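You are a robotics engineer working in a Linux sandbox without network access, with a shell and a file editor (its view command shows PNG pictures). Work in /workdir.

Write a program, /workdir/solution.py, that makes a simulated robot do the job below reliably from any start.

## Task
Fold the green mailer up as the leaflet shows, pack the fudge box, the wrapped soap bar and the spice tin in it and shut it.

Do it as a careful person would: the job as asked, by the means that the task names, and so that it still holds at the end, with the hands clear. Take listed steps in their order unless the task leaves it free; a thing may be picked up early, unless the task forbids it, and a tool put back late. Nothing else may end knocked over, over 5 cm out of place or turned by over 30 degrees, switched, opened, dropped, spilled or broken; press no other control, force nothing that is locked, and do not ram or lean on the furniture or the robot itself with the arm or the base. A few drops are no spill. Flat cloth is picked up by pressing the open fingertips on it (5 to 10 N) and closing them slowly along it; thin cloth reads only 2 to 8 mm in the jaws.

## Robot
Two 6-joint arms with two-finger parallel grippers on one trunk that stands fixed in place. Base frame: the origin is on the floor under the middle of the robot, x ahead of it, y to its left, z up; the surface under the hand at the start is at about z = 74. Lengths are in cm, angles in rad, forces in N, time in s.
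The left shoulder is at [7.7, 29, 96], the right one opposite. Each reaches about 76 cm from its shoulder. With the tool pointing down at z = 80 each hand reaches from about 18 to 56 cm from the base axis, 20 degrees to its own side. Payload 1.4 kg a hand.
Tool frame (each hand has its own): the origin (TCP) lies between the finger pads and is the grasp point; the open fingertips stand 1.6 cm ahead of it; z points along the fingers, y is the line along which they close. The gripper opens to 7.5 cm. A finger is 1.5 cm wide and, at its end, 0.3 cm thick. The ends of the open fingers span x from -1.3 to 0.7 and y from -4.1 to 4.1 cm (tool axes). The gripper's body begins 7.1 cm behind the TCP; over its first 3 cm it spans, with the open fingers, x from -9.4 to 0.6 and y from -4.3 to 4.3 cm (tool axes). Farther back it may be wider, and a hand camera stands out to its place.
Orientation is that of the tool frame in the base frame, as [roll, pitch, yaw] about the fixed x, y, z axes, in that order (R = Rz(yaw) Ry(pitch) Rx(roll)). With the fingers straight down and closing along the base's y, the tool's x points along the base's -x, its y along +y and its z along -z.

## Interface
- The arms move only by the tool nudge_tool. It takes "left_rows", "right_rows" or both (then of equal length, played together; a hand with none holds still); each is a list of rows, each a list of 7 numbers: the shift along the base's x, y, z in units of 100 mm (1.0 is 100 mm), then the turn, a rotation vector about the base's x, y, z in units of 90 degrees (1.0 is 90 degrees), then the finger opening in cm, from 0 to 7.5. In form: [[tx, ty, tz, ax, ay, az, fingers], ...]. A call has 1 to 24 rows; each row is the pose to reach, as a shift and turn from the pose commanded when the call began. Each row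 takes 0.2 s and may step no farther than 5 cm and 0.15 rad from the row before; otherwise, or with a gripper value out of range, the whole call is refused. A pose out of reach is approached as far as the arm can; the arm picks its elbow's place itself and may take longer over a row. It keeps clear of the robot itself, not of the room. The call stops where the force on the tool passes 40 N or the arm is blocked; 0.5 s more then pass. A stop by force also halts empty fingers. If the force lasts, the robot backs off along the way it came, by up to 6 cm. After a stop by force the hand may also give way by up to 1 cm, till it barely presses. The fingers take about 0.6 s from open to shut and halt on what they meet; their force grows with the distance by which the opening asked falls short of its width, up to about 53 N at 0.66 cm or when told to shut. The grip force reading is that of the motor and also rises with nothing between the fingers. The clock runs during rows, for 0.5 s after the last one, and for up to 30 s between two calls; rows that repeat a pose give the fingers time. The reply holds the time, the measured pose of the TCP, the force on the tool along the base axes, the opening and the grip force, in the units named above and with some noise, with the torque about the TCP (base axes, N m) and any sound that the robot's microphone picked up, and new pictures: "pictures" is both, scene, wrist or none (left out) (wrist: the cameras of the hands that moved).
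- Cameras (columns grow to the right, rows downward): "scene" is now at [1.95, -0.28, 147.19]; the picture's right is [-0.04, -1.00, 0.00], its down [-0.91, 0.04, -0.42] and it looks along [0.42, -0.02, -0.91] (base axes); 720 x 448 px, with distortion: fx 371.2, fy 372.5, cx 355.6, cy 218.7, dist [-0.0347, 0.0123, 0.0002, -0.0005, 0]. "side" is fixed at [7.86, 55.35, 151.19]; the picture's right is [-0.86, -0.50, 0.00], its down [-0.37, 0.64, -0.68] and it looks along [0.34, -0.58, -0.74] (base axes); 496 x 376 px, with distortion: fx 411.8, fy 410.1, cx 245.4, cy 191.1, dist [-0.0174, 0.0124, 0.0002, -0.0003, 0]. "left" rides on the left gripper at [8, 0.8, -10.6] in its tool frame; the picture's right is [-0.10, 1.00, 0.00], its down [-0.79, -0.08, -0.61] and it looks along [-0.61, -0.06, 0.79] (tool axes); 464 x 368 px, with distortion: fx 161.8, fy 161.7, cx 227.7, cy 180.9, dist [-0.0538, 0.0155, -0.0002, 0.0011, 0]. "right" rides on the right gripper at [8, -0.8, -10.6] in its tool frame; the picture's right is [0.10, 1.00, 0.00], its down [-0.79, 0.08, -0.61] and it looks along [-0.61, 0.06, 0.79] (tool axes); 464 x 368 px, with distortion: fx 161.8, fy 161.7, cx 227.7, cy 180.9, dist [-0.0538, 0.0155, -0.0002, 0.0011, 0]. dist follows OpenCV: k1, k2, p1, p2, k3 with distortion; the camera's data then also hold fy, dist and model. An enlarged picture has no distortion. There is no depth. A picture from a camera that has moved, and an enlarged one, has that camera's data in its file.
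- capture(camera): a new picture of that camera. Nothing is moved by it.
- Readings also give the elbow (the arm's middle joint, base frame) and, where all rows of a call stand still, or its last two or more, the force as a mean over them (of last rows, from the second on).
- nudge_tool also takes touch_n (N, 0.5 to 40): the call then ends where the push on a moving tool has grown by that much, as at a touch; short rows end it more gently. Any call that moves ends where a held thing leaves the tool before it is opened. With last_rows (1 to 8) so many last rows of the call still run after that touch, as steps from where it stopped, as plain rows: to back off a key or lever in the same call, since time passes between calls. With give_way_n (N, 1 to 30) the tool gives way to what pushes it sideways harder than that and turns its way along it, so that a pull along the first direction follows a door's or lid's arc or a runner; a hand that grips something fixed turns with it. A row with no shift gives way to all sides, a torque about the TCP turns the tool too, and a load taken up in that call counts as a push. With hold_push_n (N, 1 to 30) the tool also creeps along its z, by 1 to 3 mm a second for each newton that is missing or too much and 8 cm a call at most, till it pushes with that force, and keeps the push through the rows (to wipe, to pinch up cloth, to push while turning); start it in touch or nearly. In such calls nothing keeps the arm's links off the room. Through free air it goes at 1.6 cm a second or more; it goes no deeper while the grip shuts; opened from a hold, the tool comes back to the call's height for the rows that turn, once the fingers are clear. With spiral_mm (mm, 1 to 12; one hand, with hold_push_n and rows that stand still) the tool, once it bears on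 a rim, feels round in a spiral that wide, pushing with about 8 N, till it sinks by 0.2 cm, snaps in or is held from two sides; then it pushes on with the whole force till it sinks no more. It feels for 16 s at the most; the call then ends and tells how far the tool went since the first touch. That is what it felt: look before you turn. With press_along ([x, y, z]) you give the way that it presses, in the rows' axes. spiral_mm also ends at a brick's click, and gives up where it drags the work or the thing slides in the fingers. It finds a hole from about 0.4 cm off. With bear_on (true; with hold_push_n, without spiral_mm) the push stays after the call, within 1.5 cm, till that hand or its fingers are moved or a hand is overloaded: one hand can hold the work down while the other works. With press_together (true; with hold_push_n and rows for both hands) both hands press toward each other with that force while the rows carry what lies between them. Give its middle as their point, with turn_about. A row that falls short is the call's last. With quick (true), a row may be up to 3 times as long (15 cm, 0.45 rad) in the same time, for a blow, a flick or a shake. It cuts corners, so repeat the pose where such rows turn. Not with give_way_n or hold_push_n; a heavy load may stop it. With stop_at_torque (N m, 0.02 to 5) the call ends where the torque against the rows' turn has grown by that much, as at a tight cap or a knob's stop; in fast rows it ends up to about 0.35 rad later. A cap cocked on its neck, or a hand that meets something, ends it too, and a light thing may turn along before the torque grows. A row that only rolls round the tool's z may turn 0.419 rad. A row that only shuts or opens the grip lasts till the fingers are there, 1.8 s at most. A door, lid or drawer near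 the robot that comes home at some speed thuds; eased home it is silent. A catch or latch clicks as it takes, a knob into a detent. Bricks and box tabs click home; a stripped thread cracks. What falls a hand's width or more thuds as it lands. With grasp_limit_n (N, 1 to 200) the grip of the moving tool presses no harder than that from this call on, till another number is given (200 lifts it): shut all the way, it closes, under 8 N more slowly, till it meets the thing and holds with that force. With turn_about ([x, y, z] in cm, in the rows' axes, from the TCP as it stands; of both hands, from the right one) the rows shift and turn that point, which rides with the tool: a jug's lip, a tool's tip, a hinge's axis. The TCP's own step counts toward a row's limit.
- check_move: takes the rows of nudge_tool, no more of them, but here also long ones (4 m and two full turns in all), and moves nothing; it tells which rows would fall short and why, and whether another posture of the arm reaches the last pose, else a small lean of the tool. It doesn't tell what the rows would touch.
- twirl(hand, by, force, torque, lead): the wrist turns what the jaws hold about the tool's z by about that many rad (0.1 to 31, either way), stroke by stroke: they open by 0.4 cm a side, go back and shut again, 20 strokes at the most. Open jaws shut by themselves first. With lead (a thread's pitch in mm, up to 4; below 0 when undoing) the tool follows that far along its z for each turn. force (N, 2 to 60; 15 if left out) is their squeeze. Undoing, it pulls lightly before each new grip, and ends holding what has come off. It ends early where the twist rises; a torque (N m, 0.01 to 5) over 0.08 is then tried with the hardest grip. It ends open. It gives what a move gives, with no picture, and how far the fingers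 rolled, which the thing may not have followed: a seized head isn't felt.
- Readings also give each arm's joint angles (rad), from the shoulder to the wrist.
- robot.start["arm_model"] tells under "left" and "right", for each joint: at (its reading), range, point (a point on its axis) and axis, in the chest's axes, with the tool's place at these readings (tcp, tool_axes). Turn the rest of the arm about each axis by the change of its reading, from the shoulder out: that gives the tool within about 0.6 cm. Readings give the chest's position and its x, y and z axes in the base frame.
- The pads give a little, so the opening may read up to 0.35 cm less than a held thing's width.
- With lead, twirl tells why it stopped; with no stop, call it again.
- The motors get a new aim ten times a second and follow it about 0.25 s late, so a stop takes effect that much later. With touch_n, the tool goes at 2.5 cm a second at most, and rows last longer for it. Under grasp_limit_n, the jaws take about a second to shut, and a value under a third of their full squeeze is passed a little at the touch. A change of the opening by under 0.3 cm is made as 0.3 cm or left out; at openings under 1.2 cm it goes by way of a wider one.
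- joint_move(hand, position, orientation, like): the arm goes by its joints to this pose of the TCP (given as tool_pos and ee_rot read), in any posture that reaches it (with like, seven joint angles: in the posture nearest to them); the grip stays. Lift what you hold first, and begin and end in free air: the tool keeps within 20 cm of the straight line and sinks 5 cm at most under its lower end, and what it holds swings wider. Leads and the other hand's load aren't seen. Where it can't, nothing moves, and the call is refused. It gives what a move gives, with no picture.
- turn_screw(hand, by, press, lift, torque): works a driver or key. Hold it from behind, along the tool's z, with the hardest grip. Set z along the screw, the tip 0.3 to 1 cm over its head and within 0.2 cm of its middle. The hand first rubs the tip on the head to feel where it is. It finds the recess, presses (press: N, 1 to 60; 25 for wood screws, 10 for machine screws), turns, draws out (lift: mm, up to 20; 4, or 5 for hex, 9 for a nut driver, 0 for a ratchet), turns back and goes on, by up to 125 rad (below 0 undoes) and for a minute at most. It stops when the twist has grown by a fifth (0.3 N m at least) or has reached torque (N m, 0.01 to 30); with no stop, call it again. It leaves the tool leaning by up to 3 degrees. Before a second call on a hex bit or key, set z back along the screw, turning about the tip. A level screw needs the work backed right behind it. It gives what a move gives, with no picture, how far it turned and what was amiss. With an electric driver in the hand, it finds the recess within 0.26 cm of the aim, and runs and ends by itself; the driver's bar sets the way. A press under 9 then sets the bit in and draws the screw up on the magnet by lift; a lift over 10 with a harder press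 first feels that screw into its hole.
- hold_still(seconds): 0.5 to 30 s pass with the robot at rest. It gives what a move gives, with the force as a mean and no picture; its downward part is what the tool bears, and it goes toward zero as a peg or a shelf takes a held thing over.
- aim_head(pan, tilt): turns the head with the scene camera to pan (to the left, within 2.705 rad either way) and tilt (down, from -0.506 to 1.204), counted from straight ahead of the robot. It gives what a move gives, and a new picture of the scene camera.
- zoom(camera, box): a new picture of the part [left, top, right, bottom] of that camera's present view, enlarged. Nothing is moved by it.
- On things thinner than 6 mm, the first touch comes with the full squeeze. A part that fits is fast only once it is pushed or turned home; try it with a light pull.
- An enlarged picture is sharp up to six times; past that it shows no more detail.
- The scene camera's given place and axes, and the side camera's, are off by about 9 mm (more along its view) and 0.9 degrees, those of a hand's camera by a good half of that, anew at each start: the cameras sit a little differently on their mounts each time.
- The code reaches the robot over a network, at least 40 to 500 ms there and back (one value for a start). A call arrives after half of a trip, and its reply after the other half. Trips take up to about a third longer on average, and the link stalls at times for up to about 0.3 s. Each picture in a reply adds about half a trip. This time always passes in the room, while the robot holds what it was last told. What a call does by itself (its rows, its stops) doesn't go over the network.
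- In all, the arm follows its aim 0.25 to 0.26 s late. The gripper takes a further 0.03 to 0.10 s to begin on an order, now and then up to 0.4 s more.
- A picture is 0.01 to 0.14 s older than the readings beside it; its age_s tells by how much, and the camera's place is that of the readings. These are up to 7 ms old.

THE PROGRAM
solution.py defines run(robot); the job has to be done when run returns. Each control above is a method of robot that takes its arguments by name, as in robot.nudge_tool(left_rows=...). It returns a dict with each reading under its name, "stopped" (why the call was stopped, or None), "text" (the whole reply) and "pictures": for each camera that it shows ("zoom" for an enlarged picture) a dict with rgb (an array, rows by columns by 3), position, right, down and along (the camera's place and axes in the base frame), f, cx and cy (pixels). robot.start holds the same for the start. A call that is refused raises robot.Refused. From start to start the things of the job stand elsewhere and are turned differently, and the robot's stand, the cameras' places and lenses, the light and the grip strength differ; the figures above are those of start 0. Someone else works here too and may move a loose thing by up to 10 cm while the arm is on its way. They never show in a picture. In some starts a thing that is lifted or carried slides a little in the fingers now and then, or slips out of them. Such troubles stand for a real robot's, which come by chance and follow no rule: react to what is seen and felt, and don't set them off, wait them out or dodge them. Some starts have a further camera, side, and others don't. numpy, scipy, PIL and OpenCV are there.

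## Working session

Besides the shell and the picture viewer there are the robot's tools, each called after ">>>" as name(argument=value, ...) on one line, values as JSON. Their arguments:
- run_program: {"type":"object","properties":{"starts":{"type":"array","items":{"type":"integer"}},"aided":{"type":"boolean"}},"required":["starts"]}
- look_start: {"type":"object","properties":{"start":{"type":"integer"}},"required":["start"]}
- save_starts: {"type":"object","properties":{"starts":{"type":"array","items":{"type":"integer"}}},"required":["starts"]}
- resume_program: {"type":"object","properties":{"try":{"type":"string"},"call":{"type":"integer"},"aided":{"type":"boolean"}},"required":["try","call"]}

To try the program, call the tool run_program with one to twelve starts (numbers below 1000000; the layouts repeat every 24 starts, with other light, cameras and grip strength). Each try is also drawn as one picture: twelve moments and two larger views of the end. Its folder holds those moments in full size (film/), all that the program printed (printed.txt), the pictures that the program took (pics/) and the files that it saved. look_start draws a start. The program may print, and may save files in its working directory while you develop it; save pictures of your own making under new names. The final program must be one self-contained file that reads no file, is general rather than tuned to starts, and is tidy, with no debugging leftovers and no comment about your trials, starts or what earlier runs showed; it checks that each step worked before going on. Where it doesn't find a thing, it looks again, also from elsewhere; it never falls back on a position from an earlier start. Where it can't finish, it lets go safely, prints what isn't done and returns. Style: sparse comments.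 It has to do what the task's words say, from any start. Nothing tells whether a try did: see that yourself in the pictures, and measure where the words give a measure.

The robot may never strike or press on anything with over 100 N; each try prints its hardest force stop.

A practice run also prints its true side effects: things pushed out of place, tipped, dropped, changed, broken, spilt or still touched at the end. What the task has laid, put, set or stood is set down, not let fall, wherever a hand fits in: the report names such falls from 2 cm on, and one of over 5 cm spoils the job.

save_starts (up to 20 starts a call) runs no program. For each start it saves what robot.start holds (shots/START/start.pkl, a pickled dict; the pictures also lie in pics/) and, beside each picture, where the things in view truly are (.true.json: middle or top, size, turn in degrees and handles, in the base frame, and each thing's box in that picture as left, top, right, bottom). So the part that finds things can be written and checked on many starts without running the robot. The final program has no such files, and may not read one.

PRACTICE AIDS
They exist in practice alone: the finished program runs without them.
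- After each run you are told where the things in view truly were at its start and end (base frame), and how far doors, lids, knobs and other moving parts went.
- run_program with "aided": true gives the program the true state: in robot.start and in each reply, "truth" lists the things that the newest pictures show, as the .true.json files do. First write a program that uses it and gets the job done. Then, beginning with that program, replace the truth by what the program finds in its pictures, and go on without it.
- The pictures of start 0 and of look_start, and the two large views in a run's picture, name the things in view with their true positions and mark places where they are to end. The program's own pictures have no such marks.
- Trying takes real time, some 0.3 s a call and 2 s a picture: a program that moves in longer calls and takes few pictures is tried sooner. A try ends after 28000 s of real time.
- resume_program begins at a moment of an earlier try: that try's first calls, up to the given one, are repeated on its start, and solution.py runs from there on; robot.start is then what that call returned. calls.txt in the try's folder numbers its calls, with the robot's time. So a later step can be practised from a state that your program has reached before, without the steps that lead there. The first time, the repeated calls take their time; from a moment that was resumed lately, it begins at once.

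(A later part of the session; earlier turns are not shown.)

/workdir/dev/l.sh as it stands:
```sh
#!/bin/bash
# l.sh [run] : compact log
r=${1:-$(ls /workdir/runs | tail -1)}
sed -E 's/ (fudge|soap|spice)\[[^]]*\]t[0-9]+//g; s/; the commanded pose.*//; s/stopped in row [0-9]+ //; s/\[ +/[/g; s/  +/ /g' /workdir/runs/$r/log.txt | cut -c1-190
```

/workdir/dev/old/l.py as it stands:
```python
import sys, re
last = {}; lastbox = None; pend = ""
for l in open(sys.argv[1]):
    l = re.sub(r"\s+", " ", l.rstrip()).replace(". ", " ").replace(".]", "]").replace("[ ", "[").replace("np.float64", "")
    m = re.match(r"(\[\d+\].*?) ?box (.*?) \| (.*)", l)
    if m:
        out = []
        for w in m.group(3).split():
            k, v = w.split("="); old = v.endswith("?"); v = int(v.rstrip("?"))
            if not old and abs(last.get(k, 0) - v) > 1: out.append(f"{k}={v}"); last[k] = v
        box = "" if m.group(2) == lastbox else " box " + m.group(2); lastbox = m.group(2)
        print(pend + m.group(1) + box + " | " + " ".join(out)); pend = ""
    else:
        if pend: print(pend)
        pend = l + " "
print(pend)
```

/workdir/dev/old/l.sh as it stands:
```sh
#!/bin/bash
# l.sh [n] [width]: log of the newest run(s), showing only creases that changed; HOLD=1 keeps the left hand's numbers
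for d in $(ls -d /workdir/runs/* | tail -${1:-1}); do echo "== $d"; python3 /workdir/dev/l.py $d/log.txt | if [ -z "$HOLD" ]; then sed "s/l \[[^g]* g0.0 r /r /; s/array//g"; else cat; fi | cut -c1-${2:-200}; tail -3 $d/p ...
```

```bash
cd /workdir; dev/l.sh 123_start372 | head -120
```

```text
gauge {'left': 12, 'right': 12} frame error [0. 0.5 0.6] head [-0.9 -0.7 -0.1 -0.1 -0.3 0.1]
 left residuals [0.5 1.5 0.7 1. 1.8 1.6 1.3 0.6 1.3 1.2 1.1 1.2] mm; offsets [0. -0.2 0.7 -3. 0.9 0.1]
 right residuals [1. 0.6 0.9 1.3 1.5 2.6 0.8 0.3 0.5 0.3 0.7 1.7] mm; offsets [-0. 0.4 0.8 2.3 -1.1 4.7]
 [44] | box(45.7,5.5,-30)
LOOK[46] (45.8,5.5,-30) s0.98
GOODS 3 block[42.6 -35. ] s0.70 e0.1,-0 tin[47.2 29.6] s0.65 e0.1,0 block[52.3 -30.4] s0.57 e0.1,1
edge 20.0 clutter 18641
== 1 raise_inner_walls () call 49 t 58
 [50] l[8.5 -6.4 9. ] d[0.3 0.1 0. ] g0.0 r[10.5 -0.7 8.9] d[-0.2 0.4 0.2] g0.0 | 
 [51] l[8.2 -5. 2.2] d[0.2 0.3 0.1] g0.0 r[9. -0.3 2. ] d[-0.3 0.4 0.3] g0.0 | 
 [52] l[8.2 -4.3 0.4] d[-0. 0.1 -0.1] g0.0 r[8.3 -0. 0.2] d[-0.1 0.3 0.1] g0.0 | 
 [53] l[7.3 -4.6 0.5] d[-1.9 -1.2 -0.2] g0.0 r[9.1 0.4 0.3] d[1.3 0.1 -0. ] g0.0 | box(45.5,5.1,-30)
 [54] l[3.1 -6.6 0.4] d[-0.6 -0.6 -0.1] g0.0 r[12.3 0.6 0.3] d[0.3 0. 0. ] g0.0 | box(43.7,3.4,-25)
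 [55] l[-0.5 -8.4 0.5] d[0.1 -0.2 -0.2] g0.0 r[14.9 0.8 0.2] d[-0.3 0. 0.1] g0.0 | box(41.7,1.8,-19)
 [56] l[-2. -9.2 0.5] d[0. -0.3 -0.2] g0.0 r[15.5 1.1 0.2] d[-0.5 0.3 0.1] g0.0 | box(41.0,1.2,-16)
 [57] l[-2.9 -9.7 0.5] d[0.1 -0.3 -0.2] g0.0 r[15.9 1.4 0.2] d[-1.3 0.8 0.1] g0.0 | box(40.5,1.0,-14)
 [58] l[-2.9 -9.7 0.4] d[0.2 -0.2 -0.1] g0.0 r[15.9 1.5 0.2] d[-1.3 0.7 0.1] g0.0 | 
 [59] l[-2.9 -9.8 0.4] d[0.1 -0.2 -0.1] g0.0 r[15.8 1.5 0.2] d[-1.2 0.7 0.1] g0.0 | 
 [60] l[-2.1 -11.7 9.2] d[-0.2 -0.2 -0. ] g0.0 r[17.8 0.8 8.8] d[0.2 0.2 0.1] g0.0 | 
LOOK[62] (40.4,1.0,-13) s0.98
GOODS 3 block[42.5 -34.9] s0.69 e0.1,0 tin[47.3 29.6] s0.69 e0.1,0 block[52.3 -30.4] s0.56 e0.1,0
 [66] l[9.3 -5.3 8.9] d[0.3 0.4 0.1] g0.0 r[10.3 -2.5 8.9] d[0. 0.4 0.1] g0.0 | 
 [67] l[8.7 -3.9 2.2] d[0. 0.5 0.1] g0.0 r[9. -1.7 2.1] d[-0.2 0.5 0.2] g0.0 | 
 [68] l[8.5 -3.2 0.4] d[-0. 0.2 -0.1] g0.0 r[8.6 -1.3 0.2] d[-0.2 0.3 0.1] g0.0 | 
 [69] l[8.4 -3.2 0.4] d[-0.8 -0.5 -0.1] g0.0 r[8.8 -1.1 0.2] d[0.2 0.6 0.1] g0.0 | 
 [70] l[7.7 -3.5 0.5] d[-0.9 -1. -0.2] g0.0 r[9.3 -0.6 0.2] d[0.3 0.7 0.1] g0.0 | box(40.5,0.6,-12)
 [71] l[6.6 -4.1 0.5] d[-0.1 -1. -0.2] g0.0 r[9.9 0.2 0.2] d[-0.4 0.6 0.1] g0.0 | box(40.5,0.1,-9)
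 [72] l[6.2 -4.4 0.5] d[0.3 -0.6 -0.2] g0.0 r[10.1 0.4 0.2] d[-0.6 0.3 0.1] g0.0 | 
 [73] l[7.3 -6.1 9.2] d[0.1 -0.2 -0. ] g0.0 r[11.7 -0.7 8.9] d[0.3 0. 0. ] g0.0 | box(40.3,0.0,-8)
LOOK[75] (40.3,0.0,-8) s0.98
GOODS 3 block[42.5 -34.9] s0.70 e0.1,0 tin[47.3 29.6] s0.69 e0.1,0 block[52.3 -30.4] s0.57 e0.1,1
 [79] l[20.3 -0.6 4.8] d[0.2 0. 0.2] g7.5 r[20.6 -0.6 4.9] d[-0.1 0.1 0.1] g7.5 | 
 [80] l[20.2 -0.4 1.1] d[0.3 -0.1 -0.2] g7.5 r[20.4 -0.5 0.9] d[0.1 -0.1 0.1] g7.5 | 
 [81] l[19. -0.4 1.2] d[-0.1 -0.2 -0. ] g7.5 r[18. -0.2 1. ] d[0.9 -0.3 -0.1] g7.5 | box(40.6,0.5,-8)
 [82] l[13.2 -0.9 6.4] d[-0.1 0.3 0.2] g7.5 r[12.3 -0.6 6.2] d[-0.2 0.1 0.1] g7.5 | box(40.2,0.6,-8) LI=40 RI=37
 [83] l[19.6 -0.4 8.9] d[-0.1 0.4 0.4] g7.5 r[19.5 0. 9. ] d[-0. -0. 0.3] g7.5 | 
LOOK[85] (40.1,0.6,-8) s0.98 LT=20 LI=20 RT=20 RI=19
== 2 start_creases () call 85 t 118
 [86] l[21.6 -0.3 6.4] d[0.1 0.3 0. ] g7.5 r[21.7 -0.1 6.2] d[-0.1 0.1 0.2] g7.5 | 
 [87] l[18. -0.6 2.5] d[0.1 0.6 0.4] g7.5 r[18. -0.1 2.9] d[0.1 0.1 -0. ] g7.5 | 
 [88] l[17.3 0.1 1.9] d[0.1 -0.1 -0. ] g0.2 r[17.4 0.2 1.8] d[0.1 -0.2 0. ] g0.2 | LT=5 LI=51 RT=6 RI=50
 [90] l[15.7 -11.5 1.9] d[0. -0.8 -0.4] g0.2 r[19.3 -6.6 2. ] d[0.4 -0.9 -0.5] g0.2 | box(30.7,0.2,-0) base=7 back=5 LT=2 LI=42 RT=3 RI=41
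 [91] l[15.8 -11.9 1.9] d[-0.1 -0.4 -0.4] g2.4 r[19.5 -7. 1.9] d[0.1 -0.5 -0.4] g2.4 | box(30.1,0.2,-1) base=0 back=0 RI=37
 [92] l[15.4 -13.2 1.8] d[0.3 0.9 0.1] g2.4 r[19.7 -8.2 1.8] d[0. 0.7 0.1] g2.4 | 
 [93] l[15.7 -12.6 1.7] d[0. 0.2 0.2] g0.2 r[19.6 -7.5 1.9] d[0. 0. 0.] g0.2 | box(30.3,-0.1,-1) LO=3 LI=38
 [95] l[16. -9.5 1.7] d[0.1 0.5 0.1] g0.2 r[19.3 -4.6 1.6] d[-0.1 0.4 0.2] g0.2 | box(33.3,-0.1,-1) back=14
 [96] l[17.8 0.4 1.6] d[0.1 0.4 0.2] g2.5 r[17.8 0.5 1.6] d[-0. 0.3 0.2] g2.5 | base=11
 [97] l[23.6 -0.1 7.4] d[0. 0.1 -0. ] g4.1 r[23.5 0. 7.4] d[0.1 -0. -0. ] g4.1 | 
LOOK[99] (33.3,-0.0,-1) s0.97 base=13 back=13 LT=20 LI=21 RT=20 RI=19
== 2 start_creases () call 99 t 153
 [100] l[21.8 -0.1 6.2] d[-0.1 0.1 0.2] g7.5 r[21.8 -0.4 6.2] d[-0.2 0.4 0.2] g7.5 | 
 [101] l[18. -0.2 2.9] d[0.1 0.2 -0.1] g7.5 r[18.1 -0.3 2.9] d[0. 0.3 -0. ] g7.5 | 
 [102] l[17. -0.2 1.8] d[0.4 0.2 0.1] g0.2 r[17.1 0.1 1.9] d[0.4 -0.1 -0.1] g0.2 | base=6 LT=5 LI=52 RO=3 RT=5 RI=50
 [104] l[17.4 -3.4 2.1] d[0.5 -0.3 -0.6] g0.2 r[17.3 -2.5 2. ] d[0.5 -0.4 -0.5] g0.2 | box(30.4,0.0,1) LT=1 LI=38 RT=2 RI=38
 [105] l[17.6 -3.5 2. ] d[0.2 -0.2 -0.5] g2.4 r[17.6 -2.6 2. ] d[0.3 -0.3 -0.5] g2.4 | base=12
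 [106] l[17.6 -4.6 1.8] d[0.2 0.9 0.1] g2.4 r[17.7 -3.6 1.9] d[0.1 0.7 0. ] g2.4 | 
 [107] l[17.7 -4.1 1.9] d[0.2 0.5 -0. ] g0.2 r[17.6 -3. 2. ] d[0.2 0.1 -0.1] g0.2 | base=0
 [109] l[17.7 -1. 1.7] d[0.2 0.6 0.1] g0.2 r[17.6 0. 1.7] d[0.1 0.4 0.1] g0.2 | box(33.4,-0.0,2)
 [110] l[17.7 0.4 1.7] d[0.1 0.4 0.1] g2.5 r[17.7 0.5 1.7] d[0.1 0.3 0.1] g2.5 | base=14
 [111] l[23.6 -0.1 7.4] d[0. 0.1 0. ] g4.0 r[23.5 0.2 7.4] d[0. -0.2 -0. ] g4.0 | 
LOOK[113] (33.4,-0.1,1) s0.97 base=15 back=15 LT=20 LI=21 RT=19 RI=19
== 2 start_creases () call 113 t 187
 [114] l[21.8 -0.5 6.2] d[-0.2 0.5 0.3] g7.5 r[21.7 -0. 6.2] d[-0.1 0. 0.2] g7.5 | 
 [115] l[18.1 -0.3 2.9] d[-0. 0.3 -0. ] g7.5 r[18. -0.2 2.9] d[0.1 0.2 -0. ] g7.5 | 
 [116] l[17.2 0.1 1.7] d[0.2 -0.1 0.1] g0.2 r[17. -0.1 2. ] d[0.5 0.1 -0.2] g0.2 | box(33.5,0.4,0) base=6 LI=51 RT=5 RI=53
 [118] l[17.5 -2.7 1.9] d[0.5 -0.3 -0.4] g0.2 r[17.1 -3.4 2.1] d[0.5 -0.4 -0.6] g0.2 | box(30.5,0.4,-1) LO=-0 LI=39 RT=2 RI=38
 [119] l[17.8 -2.9 1.9] d[0.2 -0.1 -0.4] g2.4 r[17.4 -3.4 2. ] d[0.2 -0.4 -0.5] g2.4 | box(30.0,0.4,-1) base=13
 [120] l[17.9 -3.9 1.7] d[0.1 0.9 0.2] g2.4 r[17.5 -4.5 1.8] d[0.2 0.7 0.1] g2.4 | 
 [121] l[17.9 -3.4 1.7] d[0.1 0.4 0.2] g0.2 r[17.6 -3.8 1.9] d[0.1 0. 0. ] g0.2 | box(29.4,-0.2,3) base=0
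 [123] l[17.9 -0.7 1.6] d[0. 1. 0.2] g0.2 r[17.7 -1.2 1.6] d[0.1 0.7 0.2] g0.2 | box(32.0,-0.1,3) base=3
 [124] l[17.8 0.5 1.6] d[0. 0.3 0.2] g2.5 r[17.7 0.6 1.7] d[0.1 0.2 0.1] g2.5 | box(32.4,-0.0,2) base=14
 [125] l[23.5 -0.2 7.4] d[0.1 0.2 -0. ] g4.1 r[23.5 -0.1 7.5] d[0.1 0.1 -0.1] g4.1 | 
LOOK[127] (32.4,-0.1,2) s0.97 base=16 back=16 LT=20 LI=21 RT=19 RI=19
== 2 start_creases () call 127 t 221
 [128] l[21.8 -0.4 6.1] d[-0.2 0.4 0.3] g7.5 r[21.8 -0.5 6.3] d[-0.2 0.5 0.2] g7.5 | 
 [129] l[18.1 -0.3 2.7] d[0. 0.3 0.1] g7.5 r[18. -0.2 3. ] d[0.1 0.2 -0.1] g7.5 | 
 [130] l[17.2 -0.2 1.5] d[0.3 0.2 0.3] g0.2 r[16.9 0. 2. ] d[0.5 -0. -0.2] g0.2 | base=6 LT=4 LI=52 RT=5 RI=52
 [132] l[17.5 -1.6 2. ] d[0.5 -0.3 -0.5] g0.2 r[17.2 -2.3 2.1] d[0.6 -0.6 -0.6] g0.2 | box(30.7,0.4,-0) LT=1 LI=39 RT=2 RI=38
 [133] l[17.7 -1.8 1.9] d[0.3 -0.1 -0.4] g2.4 r[17.4 -2.6 2. ] d[0.3 -0.2 -0.5] g2.4 | box(30.2,0.4,-1) base=14
 [134] l[17.8 -2.9 1.8] d[0.1 1. 0.1] g2.4 r[17.6 -3.4 1.9] d[0.2 0.6 -0. ] g2.4 | 
 [135] l[17.8 -2.2 1.9] d[0.1 0.3 -0. ] g0.2 r[17.5 -2.9 2. ] d[0.2 0. -0.1] g0.2 | box(30.3,0.0,0) base=0
 [137] l[17.7 0.4 1.6] d[0.2 1. 0.2] g0.2 r[17.7 -0.4 1.7] d[0.1 0.9 0.1] g0.2 | box(32.8,0.1,0) back=17
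 [138] l[17.8 0.5 1.6] d[0.1 0.3 0.2] g2.5 r[17.7 0.6 1.8] d[0.1 0.2 0. ] g2.5 | box(33.3,-0.0,1) base=11
 [139] l[23.6 0.2 7.3] d[-0. -0.2 0.1] g3.9 r[23.5 0.2 7.4] d[0. -0.2 -0. ] g3.9 | base=16
LOOK[141] (33.2,0.0,0) s0.97 base=16 back=16 LT=19 LI=21 RT=19 RI=19 RFE=4
PRINT NOT FINISHED the long creases aren't started
PRINT steps 1 2 2 2 2 t 255
```

```bash
cd /workdir; cat src/f_job.py | sed -n 1,420p
```

```text
# ---------------------------------------------------------------- the job

# Room that the mailer and the fingers need on the table, as half widths and spans of v.
LID_FLAT = [(14.8, -11.8, 22.5), (8.5, 20, 28.3)]
ROOM_FLAT, ROOM_CREASED = LID_FLAT + [(22.9, -5.4, 5.4), (25.3, -2, 4)], LID_FLAT + [(20, -5.4, 5.4)]
ROOM_RAISED = [(20, -5.4, 5.4), (14.8, -13, 13), (8.5, 12, 19)]
ROOM_WALLED, ROOM_BOX = [(23, -6, 6), (15.5, -8, 10)], [(15, -12, 10)]


class Hands:
    """Moves that all steps share."""

    def __init__(self, robot):
        self.body = Body(robot)
        self.eyes = Eyes(self.body)
        self.m, self.edge, self.clutter, self.goods, self.holding = None, None, np.zeros((0, 3)), [], {}
        self.undone, self.unpacked, self.laid = ["folded", "packed", "shut"], ["block", "block", "tin"], []
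        self.failed, self.load, self.filled, self.retrievals = [], (), 0, 0

    def things(self):
        return np.concatenate([self.clutter] + [good.surface() for good in self.goods])

    def room(self, h):
        other = self.body.arm[OTHER[h]]
        return Room(np.r_[self.things(), self.m.surface()], other.kin.spheres(other.q, other.width))

    def hindrance(self, h, goal):
        """By how much the arm would fall short of a goal or meet the robot's front; a goal that failed once counts too."""
        miss = max(self.body.arm[h].kin.reach(goal.raised(z))[1] for z in (0, 7))
        failed = any(norm(goal.p - old.p) < 0.7 and norm(goal.R - old.R) < 0.15 for old in self.failed)
        return miss + max(0, 16.7 - (goal.p + HAND_CORNERS @ goal.R.T)[:, 0].min()) + failed

    def awkwardness(self, h, goals):
        """For each goal, how hard it is to get to and how near it brings the arm to things."""
        kin, room, costs = self.body.arm[h].kin, self.room(h), []
        for goal in goals:
            q = kin.reach(goal)[0]
            centres, radii = kin.spheres(q, goal.grip)
            costs.append(30 * self.hindrance(h, goal) + (np.maximum(2.5 + radii - room.clearance(centres), 0) ** 2).sum() + abs(q[5]))
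        return np.array(costs)

    def handiest(self, h, goals):
        return goals[np.argmin(self.awkwardness(h, goals))]

    def go(self, goals, **options):
        self.body.move({h: self.room(h).route(self.body.arm[h], goal) for h, goal in goals.items()}, 3.5, **options)

    def carry(self, h, goal):
        self.one(h, self.room(h).route(self.body.arm[h], goal, self.load), 2.5, carrying=True)

    def one(self, h, goals, speed, rest=0, **options):
        self.body.move({h: goals}, speed, rest, **options)

    def both(self, pose, ways, speed, rest=0):
        """Both hands through the poses with these arguments."""
        self.body.move({h: [pose(h, *args) for args in ways] for h in HANDS}, speed, rest)

    def approach(self, goals, distance):
        self.go({h: goal.backed(distance) for h, goal in goals.items()})
        self.body.move({h: [goal] for h, goal in goals.items()}, 2.5)

    def park(self, *hands):
        away = [h for h in hands if norm(self.body.arm[h].here.p - parked(h).p) > 4]
        if away:
            self.go({h: parked(h) for h in away})
        for h in hands:
            if self.body.arm[h].adrift:
                self.body.anchor(h)

    def hold(self, h, tip, z, x, press):
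        """Holds the mailer down with shut fingers, and sees where it lies then."""
        goal = self.m.goal(h, vec(*tip, CARD), z, x, 0)
        self.approach({h: goal.backed(2)}, 8)
        self.holding[h] = goal.pushing(-0.6 * press * Z)
        self.one(h, [goal, self.holding[h]], 1, 1)
        self.holding[h] = self.holding[h].pushing(-np.clip(32 - self.body.arm[h].strain, 0, 0.4 * press) * Z)
        self.one(h, [self.holding[h]], 1, 1)
        self.look({"base": 0})

    def release(self):
        for h in list(self.holding):
            goal = self.holding.pop(h)
            self.one(h, [goal.slack(), goal.backed(10)], 2)

    def let_go(self):
        """After a stop: opens the fingers a little and draws the hands back the way they point, a holding one last."""
        order, self.holding = sorted(HANDS, key=lambda h: h in self.holding), {}
        for h in order:
            arm = self.body.arm[h]
            arm.contact = TIP
            if norm(arm.here.p - parked(h).p) > 4:
                loose = arm.here.opened(min(7.5, arm.width + 2))
                for goal in (loose, loose.backed(8), loose.raised(9), loose.shifted(6 * (Z - Y * SIDE[h]))):
                    with suppress(Stopped):
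                        self.one(h, [goal], 1.5, 2, grasp_limit_n=200)
                        if goal is not loose and arm.point()[2] > TABLE + 7:
                            break

    def withdraw(self):
        for _ in range(3):
            self.let_go()
            with suppress(Stopped):
                return self.park(*HANDS)
        raise Stuck("a hand is caught")

    def as_heard(self, m):
        """The tabs' click tells better than a picture does whether a side is latched."""
        for h in HANDS:
            if h in self.body.clicked:
                m = m.folded({f"{h} {part}": 89.5 for part in SIDE_PARTS} | {"base": 0, "front": 88.5, "back": 88.5})
            elif h in m.latched:
                m = m.folded({h + " top": 35, h + " inner": 70})
        return m

    def look(self, expected=None, before=None):
        """Sees where the mailer lies and how it is folded: as expected, as it was before, or otherwise."""
        m, expected = self.m, expected or {}
        guesses = [m.folded(expected)] + ([before.at(m.x, m.y, m.turn)] if before else [])
        self.m = self.as_heard(self.eyes.mailer([self.as_heard(guess) for guess in guesses], expected))
        if self.m.latched and lid_tilt(self.m) > 35 and not self.unpacked:
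            self.go({"right": beside_box(self.m, "right")})
            self.m = lid_from_side(self.eyes.wrist("right"), self.m)
            self.park("right")

    def recentred(self):
        """Sees where the mailer has been dragged to while hands are on it."""
        m = self.m
        found, support = follow(self.eyes.close_up(m.surface(), 5), [m], ())
        if support > 0.55:
            self.m = m.at(found.x, found.y, found.turn)
        return self.m

    def sweep(self, h, pose, start, legs, speed=1.2):
        """Folds a panel leg by leg, pushing harder where the hand lags, while the other hand holds against it."""
        gain, hold = 1, self.holding[OTHER[h]]
        for leg in ([start], *legs):
            folds = [fold for fold in leg if fold >= start]
            if folds:
                goals = [pose(fold, gain) for fold in folds]
                self.body.move({h: goals, OTHER[h]: [hold.pushing(-0.6 * goal.force * (X + Y)) for goal in goals]}, speed)
                push = pose(folds[-1], 1).force - pose(folds[-1], 0).force
                if norm(push) > 1:
                    gain = np.clip(self.body.arm[h].exerted @ push / (push @ push), 0.8, 1.8)
        self.one(OTHER[h], [hold], 1)

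    def crowding(self, places, needs):
        """For each place, by how much other things intrude on the room that is needed there."""
        x, y, turn = places.T[..., None]
        things = np.unique(np.round(self.things()[:, :2]), axis=0)
        (c, s), dx, dy = cos_sin(turn), things[:, 0] - x, things[:, 1] - y
        u, v = np.abs(dx * s - dy * c), dx * c + dy * s
        gaps = [np.maximum(u - half, np.maximum(low - v, v - high)).min(1, initial=9) for half, low, high in needs]
        return np.maximum(1.5 - np.array(gaps), 0).sum(0)

    def best_place(self, needs, nearest, farthest, turns=(0,)):
        xs = np.arange(nearest + 0.5, farthest + 3.1, 0.5)
        places = np.stack(np.meshgrid(xs, np.arange(-5, 5.1), turns), -1).reshape(-1, 3)
        x, y, turn = places.T
        wanted = np.clip(self.m.x, nearest + 1, max(nearest + 1, farthest - 1))
        costs = 4 * self.crowding(places, needs) + np.maximum(x - farthest, 0) + 0.3 * np.abs(y) + 0.2 * np.abs(turn)
        return self.m.at(*places[np.argmin(costs + 0.05 * np.abs(x - wanted))])

    def bring(self, needs, nearest, farthest, turns=(0,)):
        """Slides the mailer to where it lies square, between these distances and clear of other things."""
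        for slack in (0, 0.5, 1, 1.5):
            m, to = self.m, self.best_place(needs, nearest, farthest, turns)
            here, there = self.crowding(np.array([m.state[:3], to.state[:3]]), needs)
            if (nearest - 0.5 - slack / 2 < m.x < max(farthest, to.x) + 1 + slack and here < there + 0.8 + slack
                    and abs(m.y) < max(abs(to.y), 2) + 2 + slack and abs(m.turn) < max(abs(to.turn) + 4, 8) + 3 * slack):
                return
            self.slide_box(to) if self.m.latched else self.slide_blank(to)
            self.m = to
            self.park(*HANDS)
            self.look()
            if needs is ROOM_FLAT:
                self.find_goods()
        if abs(self.m.turn) > 25 or not nearest - 5 < self.m.x < farthest + 7:
            raise Stuck("the mailer can't be slid within reach")

    def slide_blank(self, to):
        m = self.m
        walled = m["back"] > 30
        if walled:
            middle, across = vec(0, -2.3 if m["back"] > 62 else -0.8, CARD), 7.8 * X
        else:
            middle = vec(0, np.clip(38 - m.x, -2, 9 if m["back"] < 5 else 1), CARD)
            across = rot(Z, -(m.turn + to.turn) / 2) @ X * 8.5
        spots = {h: middle + across * SIDE[h] for h in HANDS}

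        def on(h, place, z=0, force=TCP):
            R = (place if walled else to).goal(h, TCP, slant(10, 10), FRONT).R
            return Goal(place.point(spots[h] + z * Z) - R @ TIP, R, 0, force)

        self.approach({h: on(h, m).backed(2) for h in HANDS}, 7)
        self.both(on, [(m,), (m, 0, -5 * Z)], 1.5, 1)
        change = to.state[:3] - m.state[:3]
        count = int(max(norm(change[:2]), abs(change[2]) / 5) / 2.5) + 2
        for share in [*(np.arange(count) + 1) / count, 1, 1]:
            place = m.at(*m.state[:3] + change * vec(min(1, 1.5 * share), min(1, 1.5 * share), share))
            pull = {h: np.clip(arm.exerted, -6, 6) * (X + Y) for h, arm in self.body.arm.items()}
            self.body.move({h: [on(h, place, 0, pull[h] - 5 * Z)] for h in HANDS}, 1.5)
            if share == 1 and max(norm(arm.shortfall[:2]) for arm in self.body.arm.values()) < 0.7:
                break
        ends = {h: on(h, to).shifted(-arm.shortfall) for h, arm in self.body.arm.items()}
        self.body.move({h: [end.pushing(-5 * Z), end, end.backed(9)] for h, end in ends.items()}, 2)

    def slide_box(self, to):
        m, h = self.m, "left" if self.m.y + to.y > 0 else "right"
        self.approach({h: astride_front(m, h, 4.5)}, 7)
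        self.one(h, [astride_front(m, h, grip) for grip in (2, 0)], 1, 3)
        self.one(h, [astride_front(to, h, 0)], 1, 1)
        self.body.settle(h)
        self.body.fingers({h: 3})
        self.one(h, [astride_front(to, h, 3).backed(7)], 2)

    def find_goods(self):
        view = self.eyes.survey()
        free = (GRID[..., 0] > self.edge + 1) & (GRID[..., 0] < 66) & (np.abs(GRID[..., 1]) < 56)
        free &= cv2.dilate(silhouette(view, self.m), np.ones((5, 5))) == 0
        free &= Room(self.clutter).clearance(np.dstack([GRID, np.full(free.shape, TABLE + 5)])) > 1
        self.goods = self.eyes.goods(self.unpacked, GRID[::2, ::2][free[::2, ::2]])


class Job(Hands):
    def achieve(self, what, done, step, *args, expected=None, tries=4):
        """Repeats a step, and looks after each try, till it is seen to be done."""
        for _ in range(tries):
            before = self.m
            if done(before):
                return
            try:
                step(*args)
                self.park(*(h for h in HANDS if h not in self.holding))
                self.release()
                self.park(*HANDS)
            except Stopped as why:
                print(f"{step.__name__} was stopped: {why}")
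                self.withdraw()
            self.look(expected, before)
        if not done(self.m):
            raise Stuck(what)

    def run(self):
        self.size_up()
        for stage in (self.fold_tray, self.pack_goods, self.shut_lid):
            stage()
            self.undone.pop(0)

    def size_up(self):
        self.body.move({h: [parked(h)] for h in HANDS}, 3.5)
        self.park(*HANDS)
        for _ in range(3):
            blank = self.m = self.gauge(self.find_blank())
            self.park(*HANDS)
            view = self.eyes.survey()
            self.look()
            if norm((self.m.state - blank.state)[:3] * (1, 1, 0.3)) < 0.8:
                break
        self.edge = min(table_edge(view, self.m), self.m.x - 13)
        self.clutter = clutter(view, self.m)
        self.find_goods()

    def find_blank(self):
        for pan, tilt in ((0, 1.12), (0, 0.95), (0.3, 1.1), (-0.3, 1.1)):
            view = self.eyes.survey(pan, tilt)
            score, blank = locate(view, Mailer([40, 0, 0]), range(-180, 180, 6))
            if score > 0.5:
                return locate(view, blank, range(-4, 5))[1]
        raise Stuck("the mailer wasn't found")

    def gauge(self, blank):
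        blank = self.eyes.gauge_head(blank)
        place, sights = blank.at(np.clip(blank.x + 3, 36.5, 41), np.clip(blank.y, -4, 4)), {h: [] for h in HANDS}
        for sight in SIGHTS:
            self.both(lambda h: place.goal(h, *sight, 0), [()], 4, 1)
            for h in HANDS:
                sights[h] += self.eyes.sight(h, blank)
        return self.eyes.gauge_arms(blank, sights)

    # ------------------------------------------------------------ the tray

    def fold_tray(self):
        self.achieve("the inner walls aren't raised", lambda m: min(m.roll(h) for h in HANDS) > 22,
                     self.raise_inner_walls, expected={f"{h} {part}": 20 for h in HANDS for part in ("top", "inner")})
        self.achieve("the long creases aren't started", lambda m: m["front"] > 5 and m["back"] > 9,
                     self.start_creases, expected={"front": 12, "back": 14, "base": 14})
        self.achieve("the back wall isn't raised", lambda m: m["back"] > 36, self.raise_back, expected={"back": 50, "base": 0})
        self.achieve("the front wall isn't up", lambda m: m["front"] > 74, self.fold_front,
                     expected={"front": 84, **{h + " front ear": -35 for h in HANDS}})
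        self.achieve("the back wall isn't up", lambda m: m["back"] > 74, self.fold_back, expected={"back": 82})
        for h in ("right", "left"):
            ears = [f"{h} {wall} ear" for wall in ("back", "front")]
            self.achieve(f"the {h} ears aren't in", lambda m: min(m[ear] for ear in ears) > 66,
                         self.fold_ears, h, expected=dict.fromkeys(ears, 82))
        for h in ("left", "right"):
            self.achieve(f"the {h} outer wall isn't up", lambda m: m[h + " outer"] > 28, self.lift_side, h, expected={h + " outer": 43})
        for h in sorted(HANDS, key=lambda h: self.m[h + " wing"] - SIDE[h]):
            tried = {h + " outer": 50, h + " top": 35, h + " inner": 70, "front": 75, "back": 70}
            self.achieve(f"the {h} wing is in the way", lambda m: m[h + " wing"] < 6 or not self.m.latched,
                         self.push_wing_back, h, expected={h + " wing": -4})
            self.achieve(f"the {h} inner wall isn't rolled in", lambda m: h in m.latched,
                         self.roll_side, h, expected=tried)

    def raise_inner_walls(self):
        """Squeezes the blank between its ends and leads the ends upward, so that the inner walls fold."""
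        self.bring(ROOM_FLAT, max(30, self.edge + 8), 41, (-10, -5, 0, 5, 10))
        m = self.m
        start = {h: m.roll(h) if m.roll(h) > 9 else 0 for h in HANDS}
        u, z = dict.fromkeys(HANDS, 22.5), {h: -0.7 if start[h] else 0 for h in HANDS}

        def edge(h, fold, gap, push, lift):
            return at_side_edge(m, h, max(fold, start[h]), u[h] + gap, z[h], push, lift * (fold >= start[h]))

        def tips(axis):
            return {h: m.local(arm.point(finger(7.5, -SIDE[h])), h)[axis] for h, arm in self.body.arm.items() if not start[h]}

        self.go({h: edge(h, 0, 1.6, 0, 0).raised(4) for h in HANDS})
        self.both(edge, [(0, 1.6, 0, 0), (0, 1.6, 0, -6)], 1, 1)
        z.update(tips(2))
        if max(z.values()) > 1:
            raise Stopped("a finger came down on something")
        self.both(edge, [(0, 1.6, 0, -1), (0, 0, 2, -1.5), (0, 0, 6, -2), (0, 0, 11, -4)], 1)
        u.update(tips(0))
        self.both(edge, [(fold, 0, push, min(1.2, fold / 10)) for fold, push in
                         ((8, 11), (18, 11), (30, 10), (42, 9), (55, 8), (70, 7), (85, 6))] + [(85, 0, 0, 0)], 1.5)
        self.both(lambda h, tip, tilt: m.goal(h, tip, lean(tilt), FRONT, 7.5, at=finger(7.5, -1)),
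                  [((17.5, 0, 8), 5), ((23, 0, 8), 20)], 1.5)

    def start_creases(self):
        """Holds the blank by its inner walls and bends its front wall and then its back wall against the table."""
        m, edge = self.m, self.edge
        end = self.best_place(ROOM_CREASED, max(31.5, edge + 4.5), max(33.5, edge + 6.5))

        def held(h, x, pitch, lift, slope, front, grip=0, depth=4.2):
            goal = round_inner_wall(end.at(x, end.y).pitched(pitch, lift), h, depth, grip, slope, front)
            return goal.pushing(-Y * SIDE[h] * ramp(pitch, [-40, -10], [6, 0]))

        self.go({h: round_inner_wall(m, h, -2, 7.5, 50, -12) for h in HANDS})
        self.both(lambda h, *args: round_inner_wall(m, h, *args), [(3, 7.5, 58, -12)], 2)
        self.both(lambda h, *args: round_inner_wall(m, h, *args), [(4.2, grip, 58, -12) for grip in (7.5, 4, 0)], 0.7, 2)
        if min(arm.width for arm in self.body.arm.values()) < 0.08:
            raise Stopped("an inner wall isn't in the fingers")
        first, nose, tail = max(31, edge + 13), max(41, edge + 16), max(30, edge + 8)
        self.both(held, [(ramp(pitch, [0, 58], [first, nose]), -pitch, ramp(pitch, [0, 25, 58], [0.3, -1.3, -1]), 50, -12)
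                         for pitch in (0, 12, 25, 42, 58)] + [((nose + tail) / 2, -30, 1, 50, -12), (tail, 0, 0, 42, -12)], 1.5)
        self.body.fingers(dict.fromkeys(HANDS, 2.4), 2)
        front = ramp(tail, [31, 37], [12, 24])
        self.both(held, [(tail, 0, 0.4, 42, -12, 2.4), (tail, 0, 0.4, 42, front, 2.4)], 1.5)
        self.body.fingers(dict.fromkeys(HANDS, 0), 2)
        self.both(held, [(tail - pitch / 25, pitch, ramp(pitch, [0, 25], [0, -0.8]), 65, front) for pitch in (0, 15, 33, 52)]
                  + [(tail, 25, 1, 60, front), (end.x + 0.8, 0, 0.3, 42, front)], 1.5)
        self.m = end
        self.body.fingers(dict.fromkeys(HANDS, 2.5), 2)
        self.both(held, [(end.x, 0, 0, 42, front, 3.5, 2), (end.x, 0, 0, 45, front, 4, -4)], 2)

    def fold_front(self):
        self.bring(ROOM_RAISED, max(36.5, self.edge + 15), max(39, self.edge + 17.5))
        self.hold("left", (4, 1.4), slant(18, 0), FRONT, 23)
        m, h = self.m, "right"

        def pressing(fold, force):
            return at_front_wall(m, h, fold, 0).pushing(m.R @ vec(0, 0.3, -1) * force)

        near = at_front_wall(m, h, m["front"], 0, 1.8).slack()
        self.go({h: near.raised(7)})
        self.one(h, [near.raised(1.5)], 2.5, 1)
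        self.one(h, [near, at_front_wall(m, h, m["front"], 0, -0.6).slack()], 0.5)
        self.sweep(h, lambda *args: at_front_wall(m, h, *args), m["front"], ((27, 38), (50, 62), (72, 85), (100, 115), (130, 142)), 1)
        self.one(h, [pressing(142, 10), pressing(148, 19), pressing(154, 25)], 1, 5)
        clear = at_front_wall(m, h, 80, 0, 1.5)
        self.one(h, [pressing(145, 8)] + [at_front_wall(m, h, fold, 0) for fold in (120, 100, 80)] + [clear, clear.raised(8)], 2)
        self.m = m.folded({"front": 82})

    def freer_hand(self):
        return min(HANDS, key=lambda h: self.awkwardness(h, [under_lid(self.m, h, 20, 0, 13, 16.5)])[0] + SIDE[h])

    def raise_back(self):
        self.bring(ROOM_CREASED, max(31.5, self.edge + 4.5), max(33.5, self.edge + 6.5))
        h = self.freer_hand()
        self.hold(OTHER[h], (5.5, -2.5), slant(5, 3), OUTWARD, 22)
        m, start = self.m, self.m["back"]

        def under(fold, gain=0):
            return under_lid(m, h, fold, gain, 13, ramp(fold, [20, 60], [9, 6.5]))

        beside, clear = under_lid(m, h, start, 0, 13, 16.5, 0.3), under_lid(m, h, 48, 0, 13, 18)
        self.go({h: beside.raised(5)})
        self.one(h, [beside, under(start)], 1.8)
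        self.sweep(h, under, start, ((35, 50), (65, 80), (92, 102)))
        self.one(h, [under(85), under(65), under(48), clear, clear.raised(5)], 2.5)
        self.m = m.folded({"back": 50})

    def fold_back(self):
        self.bring(ROOM_WALLED, max(33, self.edge + 5.5), max(35, self.edge + 7))
        h = self.freer_hand()
        self.hold(OTHER[h], (15.6, -1), slant(32, 0), FRONT, 22)
        m, start = self.m, self.m["back"] + 5

        def under(fold, gain=0):
            return under_lid(m, h, fold, gain, ramp(fold, [60, 80, 110, 135], [11, 13, 13, 9.5]), ramp(fold, [20, 70, 120], [10.5, 7, 3]))

        self.go({h: under_lid(m, h, start, 0, 11, 17, 1)})
        self.sweep(h, under, start, ((75, 90), (105, 120, 135)))
        self.one(h, [on_back_wall(m, h, *args) for args in ((138, 7, 2), (139, 4.6, 3))], 1, 1)
        self.one(h, [on_back_wall(m, h, *args) for args in ((145, 5, 18), (150, 5, 24))], 1, 6)
        self.one(h, [on_back_wall(m, h, 140, 4.8, 4), on_back_wall(m, h, 132, 8, 0), under(115), under(95), under(80),
                     under_lid(m, h, 80, 0, 11, 17)], 2)
        self.m = m.folded({"back": 82})

    def hold_inside(self, h):
        self.bring(ROOM_WALLED, max(37.5, self.edge + 11), max(40.5, self.edge + 13))
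        self.hold(h, (6.5, 0.3), *tilted(0, 31), 20)

    def hold_side(self, h):
        self.go({h: astride_side(self.m, h, 9, 3.5)})
        self.one(h, [astride_side(self.m, h, 0.5, 3.5)], 1.5)
        self.body.settle(h)
        self.one(h, [astride_side(self.m, h, *args) for args in ((0, 1.5), (0, 0, 5))], 1.5, 3)
        self.look()
```

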